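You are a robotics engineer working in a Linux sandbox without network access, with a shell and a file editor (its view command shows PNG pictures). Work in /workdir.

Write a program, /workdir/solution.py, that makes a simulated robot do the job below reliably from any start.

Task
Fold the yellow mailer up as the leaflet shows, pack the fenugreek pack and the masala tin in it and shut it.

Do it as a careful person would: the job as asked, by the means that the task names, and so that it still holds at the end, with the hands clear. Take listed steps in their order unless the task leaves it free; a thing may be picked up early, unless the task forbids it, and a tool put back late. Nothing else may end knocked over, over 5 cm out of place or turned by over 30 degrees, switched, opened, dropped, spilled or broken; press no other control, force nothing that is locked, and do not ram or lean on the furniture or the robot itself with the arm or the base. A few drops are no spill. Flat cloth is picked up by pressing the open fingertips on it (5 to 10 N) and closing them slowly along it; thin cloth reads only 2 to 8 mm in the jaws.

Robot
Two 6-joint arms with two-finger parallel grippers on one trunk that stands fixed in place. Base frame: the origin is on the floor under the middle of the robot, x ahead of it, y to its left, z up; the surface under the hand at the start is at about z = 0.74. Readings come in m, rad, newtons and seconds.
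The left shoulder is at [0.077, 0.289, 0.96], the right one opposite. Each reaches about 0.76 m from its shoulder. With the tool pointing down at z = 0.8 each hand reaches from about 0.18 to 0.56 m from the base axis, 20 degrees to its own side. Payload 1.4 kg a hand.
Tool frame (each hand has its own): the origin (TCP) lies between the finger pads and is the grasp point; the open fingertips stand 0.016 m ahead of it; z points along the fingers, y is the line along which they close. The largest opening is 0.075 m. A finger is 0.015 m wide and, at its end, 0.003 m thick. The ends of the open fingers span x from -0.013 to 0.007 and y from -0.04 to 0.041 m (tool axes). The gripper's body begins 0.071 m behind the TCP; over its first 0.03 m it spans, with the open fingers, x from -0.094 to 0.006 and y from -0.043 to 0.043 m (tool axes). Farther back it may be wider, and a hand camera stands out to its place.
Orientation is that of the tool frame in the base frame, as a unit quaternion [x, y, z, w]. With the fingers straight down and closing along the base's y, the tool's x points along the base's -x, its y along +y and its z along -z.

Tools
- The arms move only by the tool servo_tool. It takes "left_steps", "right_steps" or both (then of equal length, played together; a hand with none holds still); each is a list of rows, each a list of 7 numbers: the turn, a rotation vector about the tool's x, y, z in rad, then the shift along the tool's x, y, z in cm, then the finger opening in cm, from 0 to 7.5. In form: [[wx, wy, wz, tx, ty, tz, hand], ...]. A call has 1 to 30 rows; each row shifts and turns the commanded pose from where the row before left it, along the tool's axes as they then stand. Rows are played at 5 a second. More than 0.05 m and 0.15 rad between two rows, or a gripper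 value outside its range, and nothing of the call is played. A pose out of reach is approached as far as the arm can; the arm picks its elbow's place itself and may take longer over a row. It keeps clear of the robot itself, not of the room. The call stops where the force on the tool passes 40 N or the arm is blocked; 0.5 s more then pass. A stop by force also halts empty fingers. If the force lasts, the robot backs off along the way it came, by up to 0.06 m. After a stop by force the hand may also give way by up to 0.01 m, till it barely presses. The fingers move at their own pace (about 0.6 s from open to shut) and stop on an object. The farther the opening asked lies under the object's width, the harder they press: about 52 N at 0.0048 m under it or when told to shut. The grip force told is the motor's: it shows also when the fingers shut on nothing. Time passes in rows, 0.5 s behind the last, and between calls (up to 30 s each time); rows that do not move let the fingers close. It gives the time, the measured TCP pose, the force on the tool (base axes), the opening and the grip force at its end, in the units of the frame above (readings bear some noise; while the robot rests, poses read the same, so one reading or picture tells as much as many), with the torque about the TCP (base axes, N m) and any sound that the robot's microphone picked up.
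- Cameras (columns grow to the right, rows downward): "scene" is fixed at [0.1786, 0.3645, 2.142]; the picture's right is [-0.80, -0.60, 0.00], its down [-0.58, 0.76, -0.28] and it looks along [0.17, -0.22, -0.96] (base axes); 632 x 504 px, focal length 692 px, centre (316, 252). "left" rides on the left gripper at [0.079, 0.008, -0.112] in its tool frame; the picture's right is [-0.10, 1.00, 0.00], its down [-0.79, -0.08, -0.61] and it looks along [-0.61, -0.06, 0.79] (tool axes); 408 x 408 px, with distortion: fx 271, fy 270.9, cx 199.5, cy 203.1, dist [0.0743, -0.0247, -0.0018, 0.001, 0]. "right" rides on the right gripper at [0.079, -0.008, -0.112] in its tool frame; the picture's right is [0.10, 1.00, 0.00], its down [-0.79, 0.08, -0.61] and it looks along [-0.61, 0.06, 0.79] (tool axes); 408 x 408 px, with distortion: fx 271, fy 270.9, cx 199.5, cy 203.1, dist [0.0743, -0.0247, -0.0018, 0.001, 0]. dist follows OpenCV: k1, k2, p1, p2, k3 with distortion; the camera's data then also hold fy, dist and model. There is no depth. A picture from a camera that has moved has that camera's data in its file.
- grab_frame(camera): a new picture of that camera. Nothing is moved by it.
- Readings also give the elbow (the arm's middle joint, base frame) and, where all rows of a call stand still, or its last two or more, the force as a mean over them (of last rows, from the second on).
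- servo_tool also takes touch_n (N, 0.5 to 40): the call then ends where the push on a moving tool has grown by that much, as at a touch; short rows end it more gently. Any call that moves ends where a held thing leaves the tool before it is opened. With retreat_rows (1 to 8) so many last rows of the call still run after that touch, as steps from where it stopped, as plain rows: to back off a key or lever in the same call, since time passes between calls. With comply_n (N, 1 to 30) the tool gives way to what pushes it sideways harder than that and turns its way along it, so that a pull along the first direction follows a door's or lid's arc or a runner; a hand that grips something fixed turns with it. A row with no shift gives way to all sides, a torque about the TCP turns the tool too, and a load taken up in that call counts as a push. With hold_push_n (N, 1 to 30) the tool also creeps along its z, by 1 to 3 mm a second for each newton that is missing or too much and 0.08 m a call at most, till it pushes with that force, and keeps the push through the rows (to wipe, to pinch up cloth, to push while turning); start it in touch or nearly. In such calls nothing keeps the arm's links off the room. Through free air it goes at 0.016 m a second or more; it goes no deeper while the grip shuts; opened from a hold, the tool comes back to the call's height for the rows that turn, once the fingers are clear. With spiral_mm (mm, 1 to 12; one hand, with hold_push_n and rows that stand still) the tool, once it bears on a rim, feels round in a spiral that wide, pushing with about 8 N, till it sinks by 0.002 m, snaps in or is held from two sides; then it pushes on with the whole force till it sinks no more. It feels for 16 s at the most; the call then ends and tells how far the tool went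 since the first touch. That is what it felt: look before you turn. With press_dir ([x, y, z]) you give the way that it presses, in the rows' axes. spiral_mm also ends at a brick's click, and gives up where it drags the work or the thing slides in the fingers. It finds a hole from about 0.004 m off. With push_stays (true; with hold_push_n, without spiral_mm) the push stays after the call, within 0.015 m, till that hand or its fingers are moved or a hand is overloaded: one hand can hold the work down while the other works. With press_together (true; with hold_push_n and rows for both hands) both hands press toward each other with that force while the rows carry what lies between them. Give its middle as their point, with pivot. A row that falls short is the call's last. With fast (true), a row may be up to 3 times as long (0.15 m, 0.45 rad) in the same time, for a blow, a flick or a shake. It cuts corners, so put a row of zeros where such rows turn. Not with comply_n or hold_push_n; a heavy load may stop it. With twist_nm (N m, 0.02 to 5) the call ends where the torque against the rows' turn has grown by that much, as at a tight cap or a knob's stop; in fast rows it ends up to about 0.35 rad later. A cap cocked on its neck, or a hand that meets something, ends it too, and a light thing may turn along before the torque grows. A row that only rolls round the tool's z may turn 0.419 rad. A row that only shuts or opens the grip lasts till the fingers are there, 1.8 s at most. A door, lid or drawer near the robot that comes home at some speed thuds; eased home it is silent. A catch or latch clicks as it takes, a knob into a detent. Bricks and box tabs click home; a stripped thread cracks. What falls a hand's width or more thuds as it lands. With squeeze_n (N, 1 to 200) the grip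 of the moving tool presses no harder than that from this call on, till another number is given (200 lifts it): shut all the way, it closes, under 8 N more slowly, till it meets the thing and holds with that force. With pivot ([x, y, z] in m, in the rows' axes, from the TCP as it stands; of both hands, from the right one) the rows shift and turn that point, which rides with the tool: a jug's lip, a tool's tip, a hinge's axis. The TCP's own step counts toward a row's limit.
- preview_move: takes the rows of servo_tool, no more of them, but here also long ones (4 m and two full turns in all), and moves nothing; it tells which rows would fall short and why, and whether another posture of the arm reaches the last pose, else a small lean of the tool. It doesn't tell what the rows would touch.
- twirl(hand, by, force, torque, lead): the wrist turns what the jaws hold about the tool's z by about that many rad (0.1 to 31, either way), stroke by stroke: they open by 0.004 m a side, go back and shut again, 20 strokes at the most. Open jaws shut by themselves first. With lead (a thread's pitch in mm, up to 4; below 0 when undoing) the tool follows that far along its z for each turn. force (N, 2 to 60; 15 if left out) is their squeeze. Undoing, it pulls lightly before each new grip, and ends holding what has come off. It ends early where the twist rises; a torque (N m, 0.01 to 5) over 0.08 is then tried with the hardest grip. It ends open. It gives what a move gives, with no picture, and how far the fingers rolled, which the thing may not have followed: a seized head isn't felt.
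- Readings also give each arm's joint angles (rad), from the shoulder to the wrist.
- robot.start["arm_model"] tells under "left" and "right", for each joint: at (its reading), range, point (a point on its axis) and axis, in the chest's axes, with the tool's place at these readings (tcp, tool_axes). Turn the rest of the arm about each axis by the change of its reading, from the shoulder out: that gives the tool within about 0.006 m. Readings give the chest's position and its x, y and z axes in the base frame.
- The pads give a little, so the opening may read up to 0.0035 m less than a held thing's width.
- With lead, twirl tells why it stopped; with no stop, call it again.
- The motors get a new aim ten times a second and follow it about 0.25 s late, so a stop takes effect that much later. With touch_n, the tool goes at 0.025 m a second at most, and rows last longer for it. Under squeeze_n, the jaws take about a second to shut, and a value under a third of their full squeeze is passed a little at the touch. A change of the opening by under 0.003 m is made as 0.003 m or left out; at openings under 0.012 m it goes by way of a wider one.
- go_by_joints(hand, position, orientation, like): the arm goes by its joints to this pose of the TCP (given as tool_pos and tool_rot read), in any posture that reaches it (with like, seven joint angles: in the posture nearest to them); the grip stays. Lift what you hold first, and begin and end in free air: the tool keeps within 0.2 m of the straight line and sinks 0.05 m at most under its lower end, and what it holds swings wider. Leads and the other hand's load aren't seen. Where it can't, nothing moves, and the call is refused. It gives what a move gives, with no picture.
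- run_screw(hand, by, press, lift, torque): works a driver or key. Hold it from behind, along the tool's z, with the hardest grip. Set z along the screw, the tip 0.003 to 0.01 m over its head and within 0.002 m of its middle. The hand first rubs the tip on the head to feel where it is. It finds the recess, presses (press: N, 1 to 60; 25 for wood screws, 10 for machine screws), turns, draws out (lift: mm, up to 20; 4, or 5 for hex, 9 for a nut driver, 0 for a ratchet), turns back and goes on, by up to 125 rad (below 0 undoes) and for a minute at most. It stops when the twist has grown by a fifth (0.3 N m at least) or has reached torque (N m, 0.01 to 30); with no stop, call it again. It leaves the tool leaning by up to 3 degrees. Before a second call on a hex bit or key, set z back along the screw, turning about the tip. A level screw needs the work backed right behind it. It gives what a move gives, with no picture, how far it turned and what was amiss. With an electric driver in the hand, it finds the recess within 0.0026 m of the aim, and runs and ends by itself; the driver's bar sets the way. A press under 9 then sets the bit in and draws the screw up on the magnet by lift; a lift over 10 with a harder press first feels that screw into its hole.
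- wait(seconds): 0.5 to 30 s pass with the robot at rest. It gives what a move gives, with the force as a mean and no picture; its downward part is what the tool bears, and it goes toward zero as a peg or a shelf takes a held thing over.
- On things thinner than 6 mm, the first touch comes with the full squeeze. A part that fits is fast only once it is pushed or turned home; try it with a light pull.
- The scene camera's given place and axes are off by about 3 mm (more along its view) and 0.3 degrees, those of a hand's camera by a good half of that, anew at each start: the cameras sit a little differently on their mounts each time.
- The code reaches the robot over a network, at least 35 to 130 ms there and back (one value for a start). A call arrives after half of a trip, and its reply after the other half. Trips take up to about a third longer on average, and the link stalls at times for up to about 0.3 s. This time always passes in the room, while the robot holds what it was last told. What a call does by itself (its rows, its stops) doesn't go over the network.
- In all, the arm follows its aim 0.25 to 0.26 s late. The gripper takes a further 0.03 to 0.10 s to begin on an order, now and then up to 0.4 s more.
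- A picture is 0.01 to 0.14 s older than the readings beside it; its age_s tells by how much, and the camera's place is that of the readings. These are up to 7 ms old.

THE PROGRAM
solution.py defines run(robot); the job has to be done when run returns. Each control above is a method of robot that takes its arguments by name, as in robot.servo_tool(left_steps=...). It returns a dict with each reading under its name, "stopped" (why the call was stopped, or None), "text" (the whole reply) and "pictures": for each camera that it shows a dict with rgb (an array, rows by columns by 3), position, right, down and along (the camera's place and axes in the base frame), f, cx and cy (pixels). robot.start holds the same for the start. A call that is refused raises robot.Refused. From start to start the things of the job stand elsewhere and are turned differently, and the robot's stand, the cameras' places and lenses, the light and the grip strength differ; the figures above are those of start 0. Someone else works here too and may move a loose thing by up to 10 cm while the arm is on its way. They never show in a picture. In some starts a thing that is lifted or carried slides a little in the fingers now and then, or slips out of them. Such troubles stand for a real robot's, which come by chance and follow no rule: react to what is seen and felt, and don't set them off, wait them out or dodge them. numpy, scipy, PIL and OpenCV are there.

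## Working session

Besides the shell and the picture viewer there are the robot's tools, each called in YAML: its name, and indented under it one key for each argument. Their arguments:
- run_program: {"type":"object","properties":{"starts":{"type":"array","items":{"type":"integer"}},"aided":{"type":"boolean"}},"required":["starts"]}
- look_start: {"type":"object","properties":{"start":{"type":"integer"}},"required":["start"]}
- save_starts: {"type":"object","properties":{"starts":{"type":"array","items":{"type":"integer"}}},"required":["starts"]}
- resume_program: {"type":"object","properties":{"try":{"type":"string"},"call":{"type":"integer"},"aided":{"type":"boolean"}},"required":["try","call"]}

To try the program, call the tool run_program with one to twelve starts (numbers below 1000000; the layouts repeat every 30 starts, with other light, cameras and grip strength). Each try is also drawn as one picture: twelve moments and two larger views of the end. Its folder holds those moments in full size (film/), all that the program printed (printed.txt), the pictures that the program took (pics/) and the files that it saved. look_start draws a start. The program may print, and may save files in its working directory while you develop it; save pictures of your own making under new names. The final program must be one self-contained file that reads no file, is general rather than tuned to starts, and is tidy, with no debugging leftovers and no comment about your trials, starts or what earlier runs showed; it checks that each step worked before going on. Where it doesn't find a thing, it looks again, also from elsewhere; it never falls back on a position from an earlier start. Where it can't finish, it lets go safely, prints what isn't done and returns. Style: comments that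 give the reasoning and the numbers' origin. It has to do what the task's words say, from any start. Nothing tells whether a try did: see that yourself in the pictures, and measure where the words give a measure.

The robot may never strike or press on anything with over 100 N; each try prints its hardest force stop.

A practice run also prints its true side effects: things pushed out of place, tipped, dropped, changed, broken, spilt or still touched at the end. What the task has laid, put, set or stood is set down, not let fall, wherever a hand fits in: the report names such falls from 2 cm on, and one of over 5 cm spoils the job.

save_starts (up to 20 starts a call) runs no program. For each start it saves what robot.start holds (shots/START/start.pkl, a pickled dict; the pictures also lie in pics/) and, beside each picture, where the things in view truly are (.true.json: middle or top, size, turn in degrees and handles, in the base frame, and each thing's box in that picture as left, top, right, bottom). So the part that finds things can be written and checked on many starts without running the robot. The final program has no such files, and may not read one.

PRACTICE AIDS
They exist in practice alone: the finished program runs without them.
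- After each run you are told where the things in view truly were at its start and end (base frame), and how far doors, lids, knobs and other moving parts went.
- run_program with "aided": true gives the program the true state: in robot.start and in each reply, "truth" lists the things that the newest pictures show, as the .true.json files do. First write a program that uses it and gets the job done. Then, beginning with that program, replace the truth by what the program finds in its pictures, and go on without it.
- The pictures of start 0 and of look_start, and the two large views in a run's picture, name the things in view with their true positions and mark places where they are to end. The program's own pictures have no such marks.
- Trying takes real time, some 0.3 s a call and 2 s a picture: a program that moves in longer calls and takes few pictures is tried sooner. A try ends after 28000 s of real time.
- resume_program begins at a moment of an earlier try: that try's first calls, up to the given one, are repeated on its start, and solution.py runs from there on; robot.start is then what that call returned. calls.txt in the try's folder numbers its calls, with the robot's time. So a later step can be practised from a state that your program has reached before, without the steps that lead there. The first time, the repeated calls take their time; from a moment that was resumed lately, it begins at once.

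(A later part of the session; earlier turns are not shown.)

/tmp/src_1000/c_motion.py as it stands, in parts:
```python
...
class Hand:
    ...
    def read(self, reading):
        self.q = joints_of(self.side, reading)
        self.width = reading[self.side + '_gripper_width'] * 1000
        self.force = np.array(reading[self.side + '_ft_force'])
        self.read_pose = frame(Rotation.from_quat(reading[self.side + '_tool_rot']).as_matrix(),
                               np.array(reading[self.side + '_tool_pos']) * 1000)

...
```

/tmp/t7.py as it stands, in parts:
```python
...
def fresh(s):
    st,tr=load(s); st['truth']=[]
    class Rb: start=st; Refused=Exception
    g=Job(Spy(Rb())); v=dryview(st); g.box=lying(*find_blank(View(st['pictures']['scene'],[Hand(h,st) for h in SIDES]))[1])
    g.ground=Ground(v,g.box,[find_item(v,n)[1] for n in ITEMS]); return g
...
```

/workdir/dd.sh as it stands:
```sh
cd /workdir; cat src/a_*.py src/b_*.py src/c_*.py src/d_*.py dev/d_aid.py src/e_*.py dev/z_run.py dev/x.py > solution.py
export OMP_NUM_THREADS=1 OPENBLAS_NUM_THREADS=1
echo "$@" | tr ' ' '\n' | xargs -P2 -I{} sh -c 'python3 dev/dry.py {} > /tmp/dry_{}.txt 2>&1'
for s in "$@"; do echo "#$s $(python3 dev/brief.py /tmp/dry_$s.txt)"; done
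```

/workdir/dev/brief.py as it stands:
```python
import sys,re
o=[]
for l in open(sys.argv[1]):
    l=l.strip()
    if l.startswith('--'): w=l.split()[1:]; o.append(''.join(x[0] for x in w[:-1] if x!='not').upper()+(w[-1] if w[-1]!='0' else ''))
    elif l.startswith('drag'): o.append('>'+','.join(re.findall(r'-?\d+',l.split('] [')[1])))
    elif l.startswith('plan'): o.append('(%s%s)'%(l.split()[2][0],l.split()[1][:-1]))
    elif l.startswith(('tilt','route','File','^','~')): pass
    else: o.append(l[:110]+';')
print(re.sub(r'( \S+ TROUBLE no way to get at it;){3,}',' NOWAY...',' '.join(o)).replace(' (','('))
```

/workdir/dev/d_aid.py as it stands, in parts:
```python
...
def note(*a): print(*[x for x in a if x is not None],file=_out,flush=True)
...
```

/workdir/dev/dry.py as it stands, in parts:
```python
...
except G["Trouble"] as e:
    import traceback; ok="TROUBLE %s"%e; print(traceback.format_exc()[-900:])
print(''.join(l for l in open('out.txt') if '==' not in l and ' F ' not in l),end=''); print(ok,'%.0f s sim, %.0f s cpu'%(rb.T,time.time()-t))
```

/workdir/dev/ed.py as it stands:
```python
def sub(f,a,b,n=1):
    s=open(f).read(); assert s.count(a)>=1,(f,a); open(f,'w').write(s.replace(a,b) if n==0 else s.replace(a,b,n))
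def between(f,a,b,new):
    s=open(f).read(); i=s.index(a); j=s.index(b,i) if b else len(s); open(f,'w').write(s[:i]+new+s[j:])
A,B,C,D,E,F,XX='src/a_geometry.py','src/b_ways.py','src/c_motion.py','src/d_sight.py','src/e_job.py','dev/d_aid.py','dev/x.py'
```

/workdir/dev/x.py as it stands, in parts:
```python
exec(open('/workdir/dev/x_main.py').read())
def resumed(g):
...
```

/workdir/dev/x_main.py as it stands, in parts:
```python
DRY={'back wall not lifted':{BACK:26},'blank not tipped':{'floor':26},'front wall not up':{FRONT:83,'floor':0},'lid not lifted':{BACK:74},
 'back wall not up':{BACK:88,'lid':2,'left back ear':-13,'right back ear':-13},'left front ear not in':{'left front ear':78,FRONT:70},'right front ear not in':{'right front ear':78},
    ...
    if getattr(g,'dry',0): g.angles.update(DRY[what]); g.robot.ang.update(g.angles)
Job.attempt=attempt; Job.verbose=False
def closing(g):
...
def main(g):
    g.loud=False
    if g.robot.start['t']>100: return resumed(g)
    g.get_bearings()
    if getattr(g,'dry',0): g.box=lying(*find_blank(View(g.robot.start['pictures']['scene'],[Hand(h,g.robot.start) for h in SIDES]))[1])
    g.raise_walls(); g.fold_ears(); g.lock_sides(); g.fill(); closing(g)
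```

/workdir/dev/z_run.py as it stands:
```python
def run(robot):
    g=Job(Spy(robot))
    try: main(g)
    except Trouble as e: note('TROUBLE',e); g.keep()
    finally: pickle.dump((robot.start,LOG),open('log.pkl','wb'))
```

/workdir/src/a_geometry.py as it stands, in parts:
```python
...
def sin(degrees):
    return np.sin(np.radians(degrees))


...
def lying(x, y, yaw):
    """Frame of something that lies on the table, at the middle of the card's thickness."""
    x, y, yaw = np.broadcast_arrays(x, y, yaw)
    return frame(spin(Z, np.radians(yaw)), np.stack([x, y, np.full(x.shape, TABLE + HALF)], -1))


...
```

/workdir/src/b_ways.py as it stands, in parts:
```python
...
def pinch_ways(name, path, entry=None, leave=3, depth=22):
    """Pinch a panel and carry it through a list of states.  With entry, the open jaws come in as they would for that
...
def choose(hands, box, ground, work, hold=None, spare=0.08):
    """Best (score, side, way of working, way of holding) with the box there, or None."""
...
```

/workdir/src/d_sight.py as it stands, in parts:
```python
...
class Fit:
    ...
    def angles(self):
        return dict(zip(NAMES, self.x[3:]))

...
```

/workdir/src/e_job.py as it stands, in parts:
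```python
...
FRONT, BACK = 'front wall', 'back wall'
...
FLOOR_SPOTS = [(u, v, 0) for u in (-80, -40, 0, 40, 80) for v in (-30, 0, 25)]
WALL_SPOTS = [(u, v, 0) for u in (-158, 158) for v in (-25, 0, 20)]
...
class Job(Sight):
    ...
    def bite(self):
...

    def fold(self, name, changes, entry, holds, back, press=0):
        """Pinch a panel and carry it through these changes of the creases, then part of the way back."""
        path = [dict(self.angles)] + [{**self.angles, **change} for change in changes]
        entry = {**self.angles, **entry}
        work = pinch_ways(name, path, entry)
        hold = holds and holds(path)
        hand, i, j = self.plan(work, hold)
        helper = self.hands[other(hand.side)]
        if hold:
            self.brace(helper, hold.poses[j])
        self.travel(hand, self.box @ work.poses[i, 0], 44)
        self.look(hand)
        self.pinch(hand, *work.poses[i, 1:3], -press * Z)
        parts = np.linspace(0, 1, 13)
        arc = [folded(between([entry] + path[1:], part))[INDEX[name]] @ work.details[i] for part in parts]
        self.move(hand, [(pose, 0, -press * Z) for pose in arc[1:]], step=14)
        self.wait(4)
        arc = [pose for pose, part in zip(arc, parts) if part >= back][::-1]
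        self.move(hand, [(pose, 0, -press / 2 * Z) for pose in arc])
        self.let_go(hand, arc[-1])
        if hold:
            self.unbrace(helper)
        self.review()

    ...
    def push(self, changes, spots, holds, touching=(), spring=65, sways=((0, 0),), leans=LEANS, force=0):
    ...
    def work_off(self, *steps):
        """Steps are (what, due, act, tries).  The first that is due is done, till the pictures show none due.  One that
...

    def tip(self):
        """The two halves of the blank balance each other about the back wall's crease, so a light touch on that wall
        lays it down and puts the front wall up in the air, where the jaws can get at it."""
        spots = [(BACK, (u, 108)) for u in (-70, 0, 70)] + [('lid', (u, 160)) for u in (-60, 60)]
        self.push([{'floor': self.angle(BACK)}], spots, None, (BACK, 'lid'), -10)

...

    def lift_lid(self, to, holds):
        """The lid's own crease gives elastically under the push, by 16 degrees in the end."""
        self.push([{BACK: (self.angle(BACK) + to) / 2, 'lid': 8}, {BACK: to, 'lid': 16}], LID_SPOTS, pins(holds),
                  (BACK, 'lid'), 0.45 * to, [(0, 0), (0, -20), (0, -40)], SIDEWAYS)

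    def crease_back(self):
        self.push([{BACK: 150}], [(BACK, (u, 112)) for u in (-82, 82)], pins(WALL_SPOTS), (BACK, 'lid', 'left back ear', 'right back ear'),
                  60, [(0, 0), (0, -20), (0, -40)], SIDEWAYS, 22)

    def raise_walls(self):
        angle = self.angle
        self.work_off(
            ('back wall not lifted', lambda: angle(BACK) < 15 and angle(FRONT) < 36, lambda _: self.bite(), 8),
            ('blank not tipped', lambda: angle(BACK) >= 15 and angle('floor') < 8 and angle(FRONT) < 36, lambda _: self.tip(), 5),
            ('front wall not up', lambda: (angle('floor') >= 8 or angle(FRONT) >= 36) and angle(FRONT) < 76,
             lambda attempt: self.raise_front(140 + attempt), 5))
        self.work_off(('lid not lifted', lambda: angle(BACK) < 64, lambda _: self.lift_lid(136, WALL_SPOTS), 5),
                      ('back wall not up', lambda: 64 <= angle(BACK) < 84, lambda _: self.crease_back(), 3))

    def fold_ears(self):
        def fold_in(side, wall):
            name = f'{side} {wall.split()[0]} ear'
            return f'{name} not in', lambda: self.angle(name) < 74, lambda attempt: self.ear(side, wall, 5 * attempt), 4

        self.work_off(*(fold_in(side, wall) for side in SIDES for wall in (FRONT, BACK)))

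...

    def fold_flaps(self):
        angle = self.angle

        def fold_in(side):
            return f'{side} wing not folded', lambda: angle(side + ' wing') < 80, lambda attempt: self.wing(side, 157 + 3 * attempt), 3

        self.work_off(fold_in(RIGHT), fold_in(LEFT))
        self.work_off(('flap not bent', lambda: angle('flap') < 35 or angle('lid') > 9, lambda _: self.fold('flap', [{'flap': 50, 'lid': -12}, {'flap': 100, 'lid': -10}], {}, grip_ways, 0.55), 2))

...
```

```bash
cd /workdir; cat > /tmp/e.py <<'E'
exec(open('dev/ed.py').read())
between(E,"    def tip(self):","    def lift_lid(",'''    def tip(self, to):
        """The two halves of the blank balance each other about the back wall's crease, so a light touch lays either
        one down.  With the lid down the front wall is up in the air, where the jaws can get at it."""
        spots = [(BACK, (u, 108)) for u in (-70, 0, 70)] + [('lid', (u, 160)) for u in (-60, 60)] if to else \\
            [('floor', (u, -20)) for u in (-70, 0, 70)]
        self.push([{'floor': to}], spots, None, (BACK, 'lid', 'floor'), -10)

    def front_fold(self, to, tilt):
        """(path, entry) for the front wall, from the floor tipped so far.  The jaws come in steeply from above, and in
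        shutting turn the wall about their tips, which presses the floor some of the way down."""
        slope = tilt + self.angle(FRONT)
        steep = max(slope, min(slope + 42, 80))
        floor = np.degrees(np.arcsin(np.clip(sin(tilt) - 51 / 123 * (sin(steep) - sin(slope)), 0, 1)))
        states = [{'floor': tilt}, {'floor': 0, FRONT: 88}, {'floor': 0, FRONT: to}, {'floor': floor, FRONT: steep - floor}]
        *path, entry = [{**self.angles, **state} for state in states]
        return path, entry

    def farthest_fold(self):
        """How far the front wall of the tipped blank can well be folded where it lies now; 0 for not at all."""
        for to, least in ((140, 1.2), (120, 1.2), (100, 0.9)):
            with suppress(Trouble):
                best = choose(self.hands, self.box, self.ground, pinch_ways(FRONT, *self.front_fold(to, self.angle(BACK))))
                if best and best[0] > least:
                    return to
        return 0

    def lift_front(self):
        """Close to the robot there is no room for the hand, unless the lid is raised so that the blank tips farther."""
        to, tipped = self.farthest_fold(), self.angle('floor') > 8
        if not to and self.angle(BACK) < 38:
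            return self.tip(0) if tipped else self.lift_lid(85, FLOOR_SPOTS + WALL_SPOTS)
        if not tipped:
            return self.tip(self.angle(BACK))
        self.raise_front(max(to, 100))

    def raise_front(self, to):
        self.fold(FRONT, *self.front_fold(to, self.angle('floor')), None, 0.5, 8)

''')
between(E,"    def fold(self, name, changes","        work = pinch_ways(name, path, entry)",'''    def fold(self, name, path, entry, holds, back, press=0):
        """Pinch a panel and carry it through these states, then part of the way back."""
''')
sub(E,"lambda _: self.fold('flap', [{'flap': 50, 'lid': -12}, {'flap': 100, 'lid': -10}], {}, grip_ways, 0.55), 2))","lambda _: self.bend_flap(), 2))")
sub(E,"    def fold_flaps(self):",'''    def bend_flap(self):
        path = [{**self.angles, **change} for change in ({}, {'flap': 50, 'lid': -12}, {'flap': 100, 'lid': -10})]
        self.fold('flap', path, path[0], grip_ways, 0.55)

    def fold_flaps(self):''')
between(E,"    def raise_walls(self):","    def fold_ears(",'''    def raise_walls(self):
        angle = self.angle
        self.work_off(('back wall not lifted', lambda: angle(BACK) < 15 and angle(FRONT) < 36, lambda _: self.bite(), 8),
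                      ('front wall not lifted', lambda: angle(BACK) >= 15 and angle(FRONT) < 36, lambda _: self.lift_front(), 10))
        self.work_off(('lid not lifted', lambda: angle(BACK) < 64, lambda _: self.lift_lid(136, WALL_SPOTS), 5),
                      ('front wall not up', lambda: angle(FRONT) < 76, lambda attempt: self.raise_front(140 + attempt), 5),
                      ('back wall not up', lambda: 64 <= angle(BACK) < 84, lambda _: self.crease_back(), 3))

''')
sub('dev/x_main.py',"'blank not tipped':{'floor':26},","'front wall not lifted':{},")
sub('dev/x_main.py',"'lid not lifted':{BACK:74},","'lid not lifted':{},")
sub('dev/x_main.py',"Job.attempt=attempt;","""def wrap(name,f):
    old=getattr(Job,name)
    def new(g,*a):
        note('--',name,a[0] if a else 0); old(g,*a)
        if getattr(g,'dry',0): g.angles.update(f(*a)); g.robot.ang.update(g.angles)
    setattr(Job,name,new)
wrap('tip',lambda to:{'floor':to}); wrap('raise_front',lambda to:{'floor':0,FRONT:.66*to-9}); wrap('lift_lid',lambda to,h:{BACK:.66*to-14})
Job.attempt=attempt;""")
E
python3 /tmp/e.py; (time sh dd.sh 9 13 19 29 14 21 8 17 26 10) 2>&1 | cut -c1-700
```

```text
#9 self.work_off(('lid not lifted', lambda: angle(BACK) < 64, lambda _: self.lift_lid(136, WALL_SPOTS), 5),;('front wall not up', lambda: angle(FRONT) < 76, lambda attempt: self.raise_front(140 + attempt), 5),;('back wall not up', lambda: 64 <= angle(BACK) < 84, lambda _: self.crease_back(), 3)); raise Trouble(due[0][0]); <run_path>.Trouble: front wall not up; ; BWL(l1.9)(l1.8) engaged -0.5 53.8; levered 62 53.8; FWL T26(r2.0) FWL1 R120(l1.4) LL L136(r0.6) FWU R140 TROUBLE the card leaves no room for the hand; BWU(r0.9) FWU1 R141 TROUBLE the card leaves no room for the hand; FWU2 R142 TROUBLE the card leaves no room for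 the hand; FWU3 R143 TROUBLE the card leaves no room for the hand; FWU4 R
#13 self.work_off(('lid not lifted', lambda: angle(BACK) < 64, lambda _: self.lift_lid(136, WALL_SPOTS), 5),;('front wall not up', lambda: angle(FRONT) < 76, lambda attempt: self.raise_front(140 + attempt), 5),;('back wall not up', lambda: 64 <= angle(BACK) < 84, lambda _: self.crease_back(), 3)); raise Trouble(due[0][0]); <run_path>.Trouble: front wall not up; ; BWL(l1.9)(l1.9) engaged -0.5 53.8; levered 42 53.8; FWL L85(r1.3) FWL1 T42.1(l1.9) FWL2 R100 >320,240,-92(l1.5) LL L136(r1.1) FWU R140 TROUBLE the card leaves no room for the hand; BWU(r0.5) FWU1 R141 TROUBLE the card leaves no room for the hand; FWU2 R142 TROUBLE the card leaves no room for the hand; FWU3 R143 TROUBLE the card leav
#19 self.work_off(('lid not lifted', lambda: angle(BACK) < 64, lambda _: self.lift_lid(136, WALL_SPOTS), 5),;('front wall not up', lambda: angle(FRONT) < 76, lambda attempt: self.raise_front(140 + attempt), 5),;('back wall not up', lambda: 64 <= angle(BACK) < 84, lambda _: self.crease_back(), 3)); raise Trouble(due[0][0]); <run_path>.Trouble: front wall not up; ; BWL(l1.9)(l1.9) engaged -0.5 53.8; levered 52 53.8; FWL L85(r0.9) FWL1 T42.1(l1.9) FWL2 R120(l1.8) LL L136(r0.8) FWU R140 TROUBLE the card leaves no room for the hand; BWU(r0.5) FWU1 R141 TROUBLE the card leaves no room for the hand; FWU2 R142 TROUBLE the card leaves no room for the hand; FWU3 R143 TROUBLE the card leaves no room fo
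#29 self.work_off(('lid not lifted', lambda: angle(BACK) < 64, lambda _: self.lift_lid(136, WALL_SPOTS), 5),;('front wall not up', lambda: angle(FRONT) < 76, lambda attempt: self.raise_front(140 + attempt), 5),;('back wall not up', lambda: 64 <= angle(BACK) < 84, lambda _: self.crease_back(), 3)); raise Trouble(due[0][0]); <run_path>.Trouble: front wall not up; ; BWL(l1.9)(l1.9) engaged -0.5 53.8; levered 42 53.8; FWL L85(r0.3) FWL1 T42.1(l1.9) FWL2 R100(r1.1) LL L136(r0.8) FWU R140 TROUBLE the card leaves no room for the hand; BWU(r0.5) FWU1 R141 TROUBLE the card leaves no room for the hand; FWU2 R142 TROUBLE the card leaves no room for the hand; FWU3 R143 TROUBLE the card leaves no room fo
#14 self.work_off(('lid not lifted', lambda: angle(BACK) < 64, lambda _: self.lift_lid(136, WALL_SPOTS), 5),;('front wall not up', lambda: angle(FRONT) < 76, lambda attempt: self.raise_front(140 + attempt), 5),;('back wall not up', lambda: 64 <= angle(BACK) < 84, lambda _: self.crease_back(), 3)); raise Trouble(due[0][0]); <run_path>.Trouble: front wall not up; ; BWL(l1.9)(l1.9) engaged -0.5 53.8; levered 62 53.8; FWL T26(l1.9) FWL1 R120(l1.5) LL L136 >380,320,-115(r1.1) FWU R140 TROUBLE the card leaves no room for the hand; BWU(r0.5) FWU1 R141 TROUBLE the card leaves no room for the hand; FWU2 R142 TROUBLE the card leaves no room for the hand; FWU3 R143 TROUBLE the card leaves no room for t
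#21 self.work_off(('lid not lifted', lambda: angle(BACK) < 64, lambda _: self.lift_lid(136, WALL_SPOTS), 5),;('front wall not up', lambda: angle(FRONT) < 76, lambda attempt: self.raise_front(140 + attempt), 5),;('back wall not up', lambda: 64 <= angle(BACK) < 84, lambda _: self.crease_back(), 3)); raise Trouble(due[0][0]); <run_path>.Trouble: front wall not up; ; BWL >440,240,-88(l1.9)(l1.9) engaged -0.5 53.8; levered 62 53.8; FWL T26(l1.9) FWL1 R120(l1.2) LL L136 >380,320,-115(r1.1) FWU R140 TROUBLE the card leaves no room for the hand; BWU(r0.5) FWU1 R141 TROUBLE the card leaves no room for the hand; FWU2 R142 TROUBLE the card leaves no room for the hand; FWU3 R143 TROUBLE the card leaves 
#8 self.work_off(('lid not lifted', lambda: angle(BACK) < 64, lambda _: self.lift_lid(136, WALL_SPOTS), 5),;('front wall not up', lambda: angle(FRONT) < 76, lambda attempt: self.raise_front(140 + attempt), 5),;('back wall not up', lambda: 64 <= angle(BACK) < 84, lambda _: self.crease_back(), 3)); raise Trouble(due[0][0]); <run_path>.Trouble: front wall not up; ; BWL(l1.9)(l1.8) engaged -0.5 53.8; levered 62 53.8; FWL T26(l1.9) FWL1 R120(l1.7) LL L136 >380,280,-115(r1.2) FWU R140 TROUBLE the card leaves no room for the hand; BWU(r0.6) FWU1 R141 TROUBLE the card leaves no room for the hand; FWU2 R142 TROUBLE the card leaves no room for the hand; FWU3 R143 TROUBLE the card leaves no room for th
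#17 BWL(l1.1)(l1.1) engaged -0.5 53.8; levered 62 53.8; FWL T26(l2.0) FWL1 R140(l1.7) LL L136 >440,240,-105(r0.5) BWU(r0.5) LFEI(l0.9) LBEI >400,200,-95(l0.1) RFEI >460,240,-75(r1.7) RBEI >480,240,-115(r-0.8) RWL >480,280,-85(r1.8) LWL >460,120,-95(l1.8) RWL >480,160,-75(r0.1) nudge('right wing',(130, 200),(122, 200)) [130 120 129 h-0 l65,-20]; LWL >480,200,-95(l1.1) nudge('left wing',(-134, 195)) [-134 59 134 h-0 l-14,-25]; FPP >420,200,-115(r0.5) holds 54.0; MTP(r1.0) holds 54.0; RWF >420,200,-135(r0.8) LWF >420,200,-85(l1.3) FB(r1.1) S >440,160,-65(l1.4) dry ok 1035 s sim, 94 s cpu;
#26 BWL(l1.9)(l1.9) engaged -0.5 53.8; levered 52 53.8; FWL L85 >320,160,-92(r1.0) FWL1 T42.1(l1.9) FWL2 R140(r1.3) LL L136(r1.0) BWU(r0.6) LFEI >360,160,-115(l1.6) LBEI >340,120,-105(l0.3) RFEI >400,120,-85(r1.7) RBEI(r0.0) RWL >400,160,-95(r1.9) LWL(l1.7) RWL >440,160,-85(r0.1) nudge('flap',(68, 265)) [68 131 193 h-74 l72,-10]; LWL(l1.1) nudge('left wing',(-134, 195)) [-134 59 134 h0 l-0,-10]; FPP >320,40,-115(r1.3) holds 54.0; MTP(r1.9) holds 54.0; RWF(r0.5) LWF >360,160,-105(l1.3) FB >400,200,-125 >440,200,-125(r1.1) S >400,120,-135(r1.3) dry ok 1017 s sim, 121 s cpu;
#10 self.work_off(('lid not lifted', lambda: angle(BACK) < 64, lambda _: self.lift_lid(136, WALL_SPOTS), 5),;('front wall not up', lambda: angle(FRONT) < 76, lambda attempt: self.raise_front(140 + attempt), 5),;('back wall not up', lambda: 64 <= angle(BACK) < 84, lambda _: self.crease_back(), 3)); raise Trouble(due[0][0]); <run_path>.Trouble: front wall not up; ; BWL(l1.9)(l1.9) engaged -0.5 53.8; levered 62 53.8; FWL T26(l1.9) FWL1 R120(l1.7) LL L136 >400,240,-115(r1.0) FWU R140 TROUBLE the card leaves no room for the hand; BWU(r0.5) FWU1 R141 TROUBLE the card leaves no room for the hand; FWU2 R142 TROUBLE the card leaves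 no room for the hand; FWU3 R143 TROUBLE the card leaves no room for t

real	3m14.172s
user	6m1.610s
sys	0m7.673s
```

```bash
cd /workdir; cat > /tmp/e.py <<'E'
exec(open('dev/ed.py').read())
between(E,"        self.work_off(('lid not lifted'","    def fold_ears(",'''        self.work_off(('front wall not up', lambda: angle(FRONT) < 76, lambda attempt: self.raise_front(140 + attempt), 5),
                      ('lid in the way', lambda: angle(FRONT) < 76 and angle(BACK) < 38, lambda _: self.lift_lid(85, WALL_SPOTS), 2))
        self.work_off(('lid not lifted', lambda: angle(BACK) < 64, lambda _: self.lift_lid(136, WALL_SPOTS), 5),
                      ('back wall not up', lambda: 64 <= angle(BACK) < 84, lambda _: self.crease_back(), 3))

''')
sub('dev/x_main.py',"'lid not lifted':{},","'lid not lifted':{},'lid in the way':{},")
sub('dev/x_main.py',"g.raise_walls(); g.fold_ears()","g.raise_walls()\n    if os.environ.get('W'): return\n    g.fold_ears()")
sub('dev/dry.py',"; print(traceback.format_exc()[-900:])","")
E
python3 /tmp/e.py; (time W=1 sh dd.sh `seq 0 29`) 2>&1 | sed -E 's/ engaged -0.5 53.8; levered//; s/ 53.8;//; s/(FW[LU]|LL)[0-9]? //g; s/s sim.*//' | cut -c1-330
```

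```text
#0 BWL(l1.9)(l1.8) 62 T26(l1.9) R140(l1.6) L136 >380,200,-115(r1.3) BWU(r0.9) dry ok 207 
#1 BWL(l1.9)(l1.9) 62 T26(l1.9) R120(r1.4) R140 >400,200,-115(r1.9) L136(r1.2) BWU(r0.8) dry ok 208 
#2 BWL(l1.9)(l1.2) 62 L85(r1.5) T42.1(l1.9) R120(l1.7) R140 >380,200,-105(r1.8) L136(r1.4) BWU(r0.7) dry ok 257 
#3 BWL(l1.9)(l1.2) 62 T26(l1.9) R120(l1.4) R140(l1.9) L136 >460,160,-125(r0.9) BWU(r0.5) dry ok 202 
#4 BWL(l1.9)(l1.9) 62 T26(l1.9) R120(l1.7) R140 >420,160,-115(r1.9) L136(r1.3) BWU(r0.8) dry ok 209 
#5 BWL(l1.9)(l1.8) 62 T26(r2.0) R120(r1.4) R140(r1.9) L136(r0.6) BWU(r0.9) dry ok 216 
#6 BWL(l1.9)(l1.9) 62 T26(l1.9) R140(r1.6) L136(r0.8) BWU(r0.5) dry ok 167 
#7 BWL(l1.9)(l1.9) 62 T26(l1.9) R100(l1.5) R140 >400,80,-115(r1.9) L136(r1.1) BWU(r0.8) dry ok 202 
#8 BWL(l1.9)(l1.8) 62 T26(l1.9) R120(l1.7) R140 >420,200,-115(r1.9) L136(r0.8) BWU(r0.5) dry ok 243 
#9 BWL(l1.9)(l1.8) 62 T26(r2.0) R120(l1.4) R140(r1.6) L136(r0.6) BWU(r0.9) dry ok 200 
#10 BWL(l1.9)(l1.9) 62 T26(l1.9) R120(l1.7) R140 >420,200,-115(r1.9) L136(r1.1) BWU(r0.5) dry ok 193 
#11 BWL(l1.9)(l1.9) 62 T26(l1.9) R120 >400,200,-76(l1.7) R140 >400,200,-115(r1.9) L136(r1.2) BWU(r0.8) dry ok 230 
#12 BWL(l1.9)(l1.9) 62 T26(l1.9) R120(l1.7) R140 >420,160,-115(r1.9) L136(r1.3) BWU(r0.8) dry ok 201 
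#13 BWL(l1.9)(l1.9) 42 L85(r1.3) T42.1(l1.9) R100 >320,240,-92(l1.5) R140 TROUBLE no way to get at it; R141 TROUBLE no way to get at it; R142 TROUBLE no way to get at it; R143 TROUBLE no way to get at it; R144 TROUBLE no way to get at it; TROUBLE front wall not up 173 
#14 BWL(l1.9)(l1.9) 62 T26(l1.9) R120(l1.5) R140 >420,280,-115(r1.8) L136(r1.1) BWU(r0.4) dry ok 195 
#15 BWL(l1.9)(l1.8) 62 T26(l1.9) R140(l1.7) L136 >440,240,-125(r0.5) BWU >420,160,-115(r0.8) dry ok 193 
#16 BWL(l1.9)(l1.8) 62 T26(l1.9) R120(l1.4) R140 >400,200,-115(r1.9) L136(r1.1) BWU(r0.8) dry ok 217 
#17 BWL(l1.1)(l1.1) 62 T26(l2.0) R140(l1.7) L136 >440,240,-105(r0.5) BWU(r0.5) dry ok 191 
#18 BWL(l1.9)(l1.7) 62 T26(l1.9) R120(l1.7) R140 >440,200,-105(r1.8) L136 >440,200,-125(r0.6) BWU(r0.6) dry ok 231 
#19 BWL(l1.9)(l1.9) 52 L85(r0.9) T42.1(l1.9) R120(l1.8) R140 >400,160,-115(r1.9) L136(r1.4) BWU(r0.9) dry ok 260 
#20 BWL(l1.9)(l1.8) 62 T26(l1.9) R140(r1.4) L136(r0.8) BWU(r0.9) dry ok 174 
#21 BWL >440,240,-88(l1.9)(l1.9) 62 T26(l1.9) R120(l1.2) R140 >400,200,-115(r1.9) L136 >420,240,-125(r0.8) BWU(r0.5) dry ok 260 
#22 BWL(l1.9)(l1.8) 62 T26(l1.9) R140(r1.6) L136(r1.1) BWU(r0.7) dry ok 158 
#23 BWL(l1.9)(l1.9) 62 T26(l1.9) R140(r1.6) L136(r0.9) BWU(r0.6) dry ok 158 
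#24 BWL(l1.9)(l1.8) 62 T26(l1.9) R140(r1.6) L136 >380,280,-115(r1.2) BWU(r0.6) dry ok 192 
#25 BWL(l1.9)(r1.8) 62 L85(r0.9) T42.1(l1.9) R120(l1.8) R140 >380,120,-115(r1.9) L136(r1.3) BWU(r0.9) dry ok 260 
#26 BWL(l1.9)(l1.9) 52 L85 >320,160,-92(r1.0) T42.1(l1.9) R140(r1.3) L136(r1.0) BWU(r0.6) dry ok 219 
#27 BWL(l1.9)(l1.8) 62 T26(l1.9) R140(l1.2) L136 >380,160,-115(r1.3) BWU(r0.9) dry ok 181 
#28 BWL(l1.9)(l1.5) 62 T26(l1.9) R120(l1.7) R140 >400,200,-115(r1.9) L136(r1.2) BWU(r0.8) dry ok 215 
#29 BWL(l1.9)(l1.9) 42 L85(r0.3) T42.1(l1.9) R100(r1.1) R140 TROUBLE no way to get at it; R141 TROUBLE no way to get at it; R142 TROUBLE no way to get at it; R143 TROUBLE no way to get at it; R144 TROUBLE no way to get at it; TROUBLE front wall not up 159 

real	3m32.855s
user	6m37.139s
sys	0m13.474s
```

```bash
cd /workdir; cat > /tmp/t8.py <<'E'
exec(open('/tmp/t7.py').read().split("if __name__")[0])
g=fresh(29)
for b in (42,50,58,70,78):
    g.angles={BACK:b,FRONT:57}; o=[]
    for to in (140,135,130,125,120,115):
        try:
            w=pinch_ways(FRONT,*g.front_fold(to,0)); 
            xs=[x for x in range(290,460,10) if any((c:=choose(g.hands,lying(x,y,yaw),g.ground,w,None,.13)) for y in (120,200,280) for yaw in (-115,-90,-65))][:1]
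            o.append('%d:%.1f x>=%s'%(to,w.merit.max(),xs))
        except Trouble: o.append('%d:-'%to)
    print(b,*o)
E
python3 /tmp/t8.py
```

```text
42 140:1.0 x>=[340] 135:1.0 x>=[310] 130:1.0 x>=[300] 125:1.0 x>=[300] 120:1.0 x>=[300] 115:1.0 x>=[300]
50 140:1.0 x>=[340] 135:1.0 x>=[340] 130:1.0 x>=[300] 125:1.0 x>=[300] 120:1.0 x>=[300] 115:1.0 x>=[300]
58 140:- 135:0.9 x>=[340] 130:1.0 x>=[300] 125:1.0 x>=[300] 120:1.0 x>=[300] 115:1.0 x>=[300]
70 140:- 135:- 130:0.3 x>=[300] 125:1.0 x>=[300] 120:1.0 x>=[300] 115:1.0 x>=[300]
78 140:- 135:- 130:- 125:0.2 x>=[300] 120:0.8 x>=[300] 115:1.0 x>=[300]
```

```bash
cd /workdir; cat > /tmp/e.py <<'E'
exec(open('dev/ed.py').read())
sub(E,"('front wall not up', lambda: angle(FRONT) < 76, lambda attempt: self.raise_front(140 + attempt), 5)","('front wall not up', lambda: angle(FRONT) < 74, lambda attempt: self.raise_front(140 - attempt % 3 * 5), 6)")
sub(E,"lambda: angle(FRONT) < 76 and angle(BACK) < 38","lambda: angle(FRONT) < 74 and angle(BACK) < 38")
E
python3 /tmp/e.py; (time sh dd.sh 13 29) 2>&1 | sed -E 's/ engaged -0.5 53.8; levered//; s/ 53.8;//; s/(FW[LU]|LL)[0-9]? //g; s/s sim.*//' | cut -c1-730
```

```text
#13 BWL(l1.9)(l1.9) 42 L85(r1.3) T42.1(l1.9) R100 >320,240,-92(l1.5) R140 TROUBLE no way to get at it; R135 TROUBLE no way to get at it; R130 TROUBLE no way to get at it; R140 TROUBLE no way to get at it; R135 TROUBLE no way to get at it; R130 TROUBLE no way to get at it; TROUBLE front wall not up 180 
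#29 BWL(l1.9)(l1.9) 42 L85(r0.3) T42.1(l1.9) R100(r1.1) R140 TROUBLE no way to get at it; R135 TROUBLE no way to get at it; R130 TROUBLE no way to get at it; R140 TROUBLE no way to get at it; R135 TROUBLE no way to get at it; R130 TROUBLE no way to get at it; TROUBLE front wall not up 166 

real	0m22.544s
user	0m38.508s
sys	0m1.010s
```

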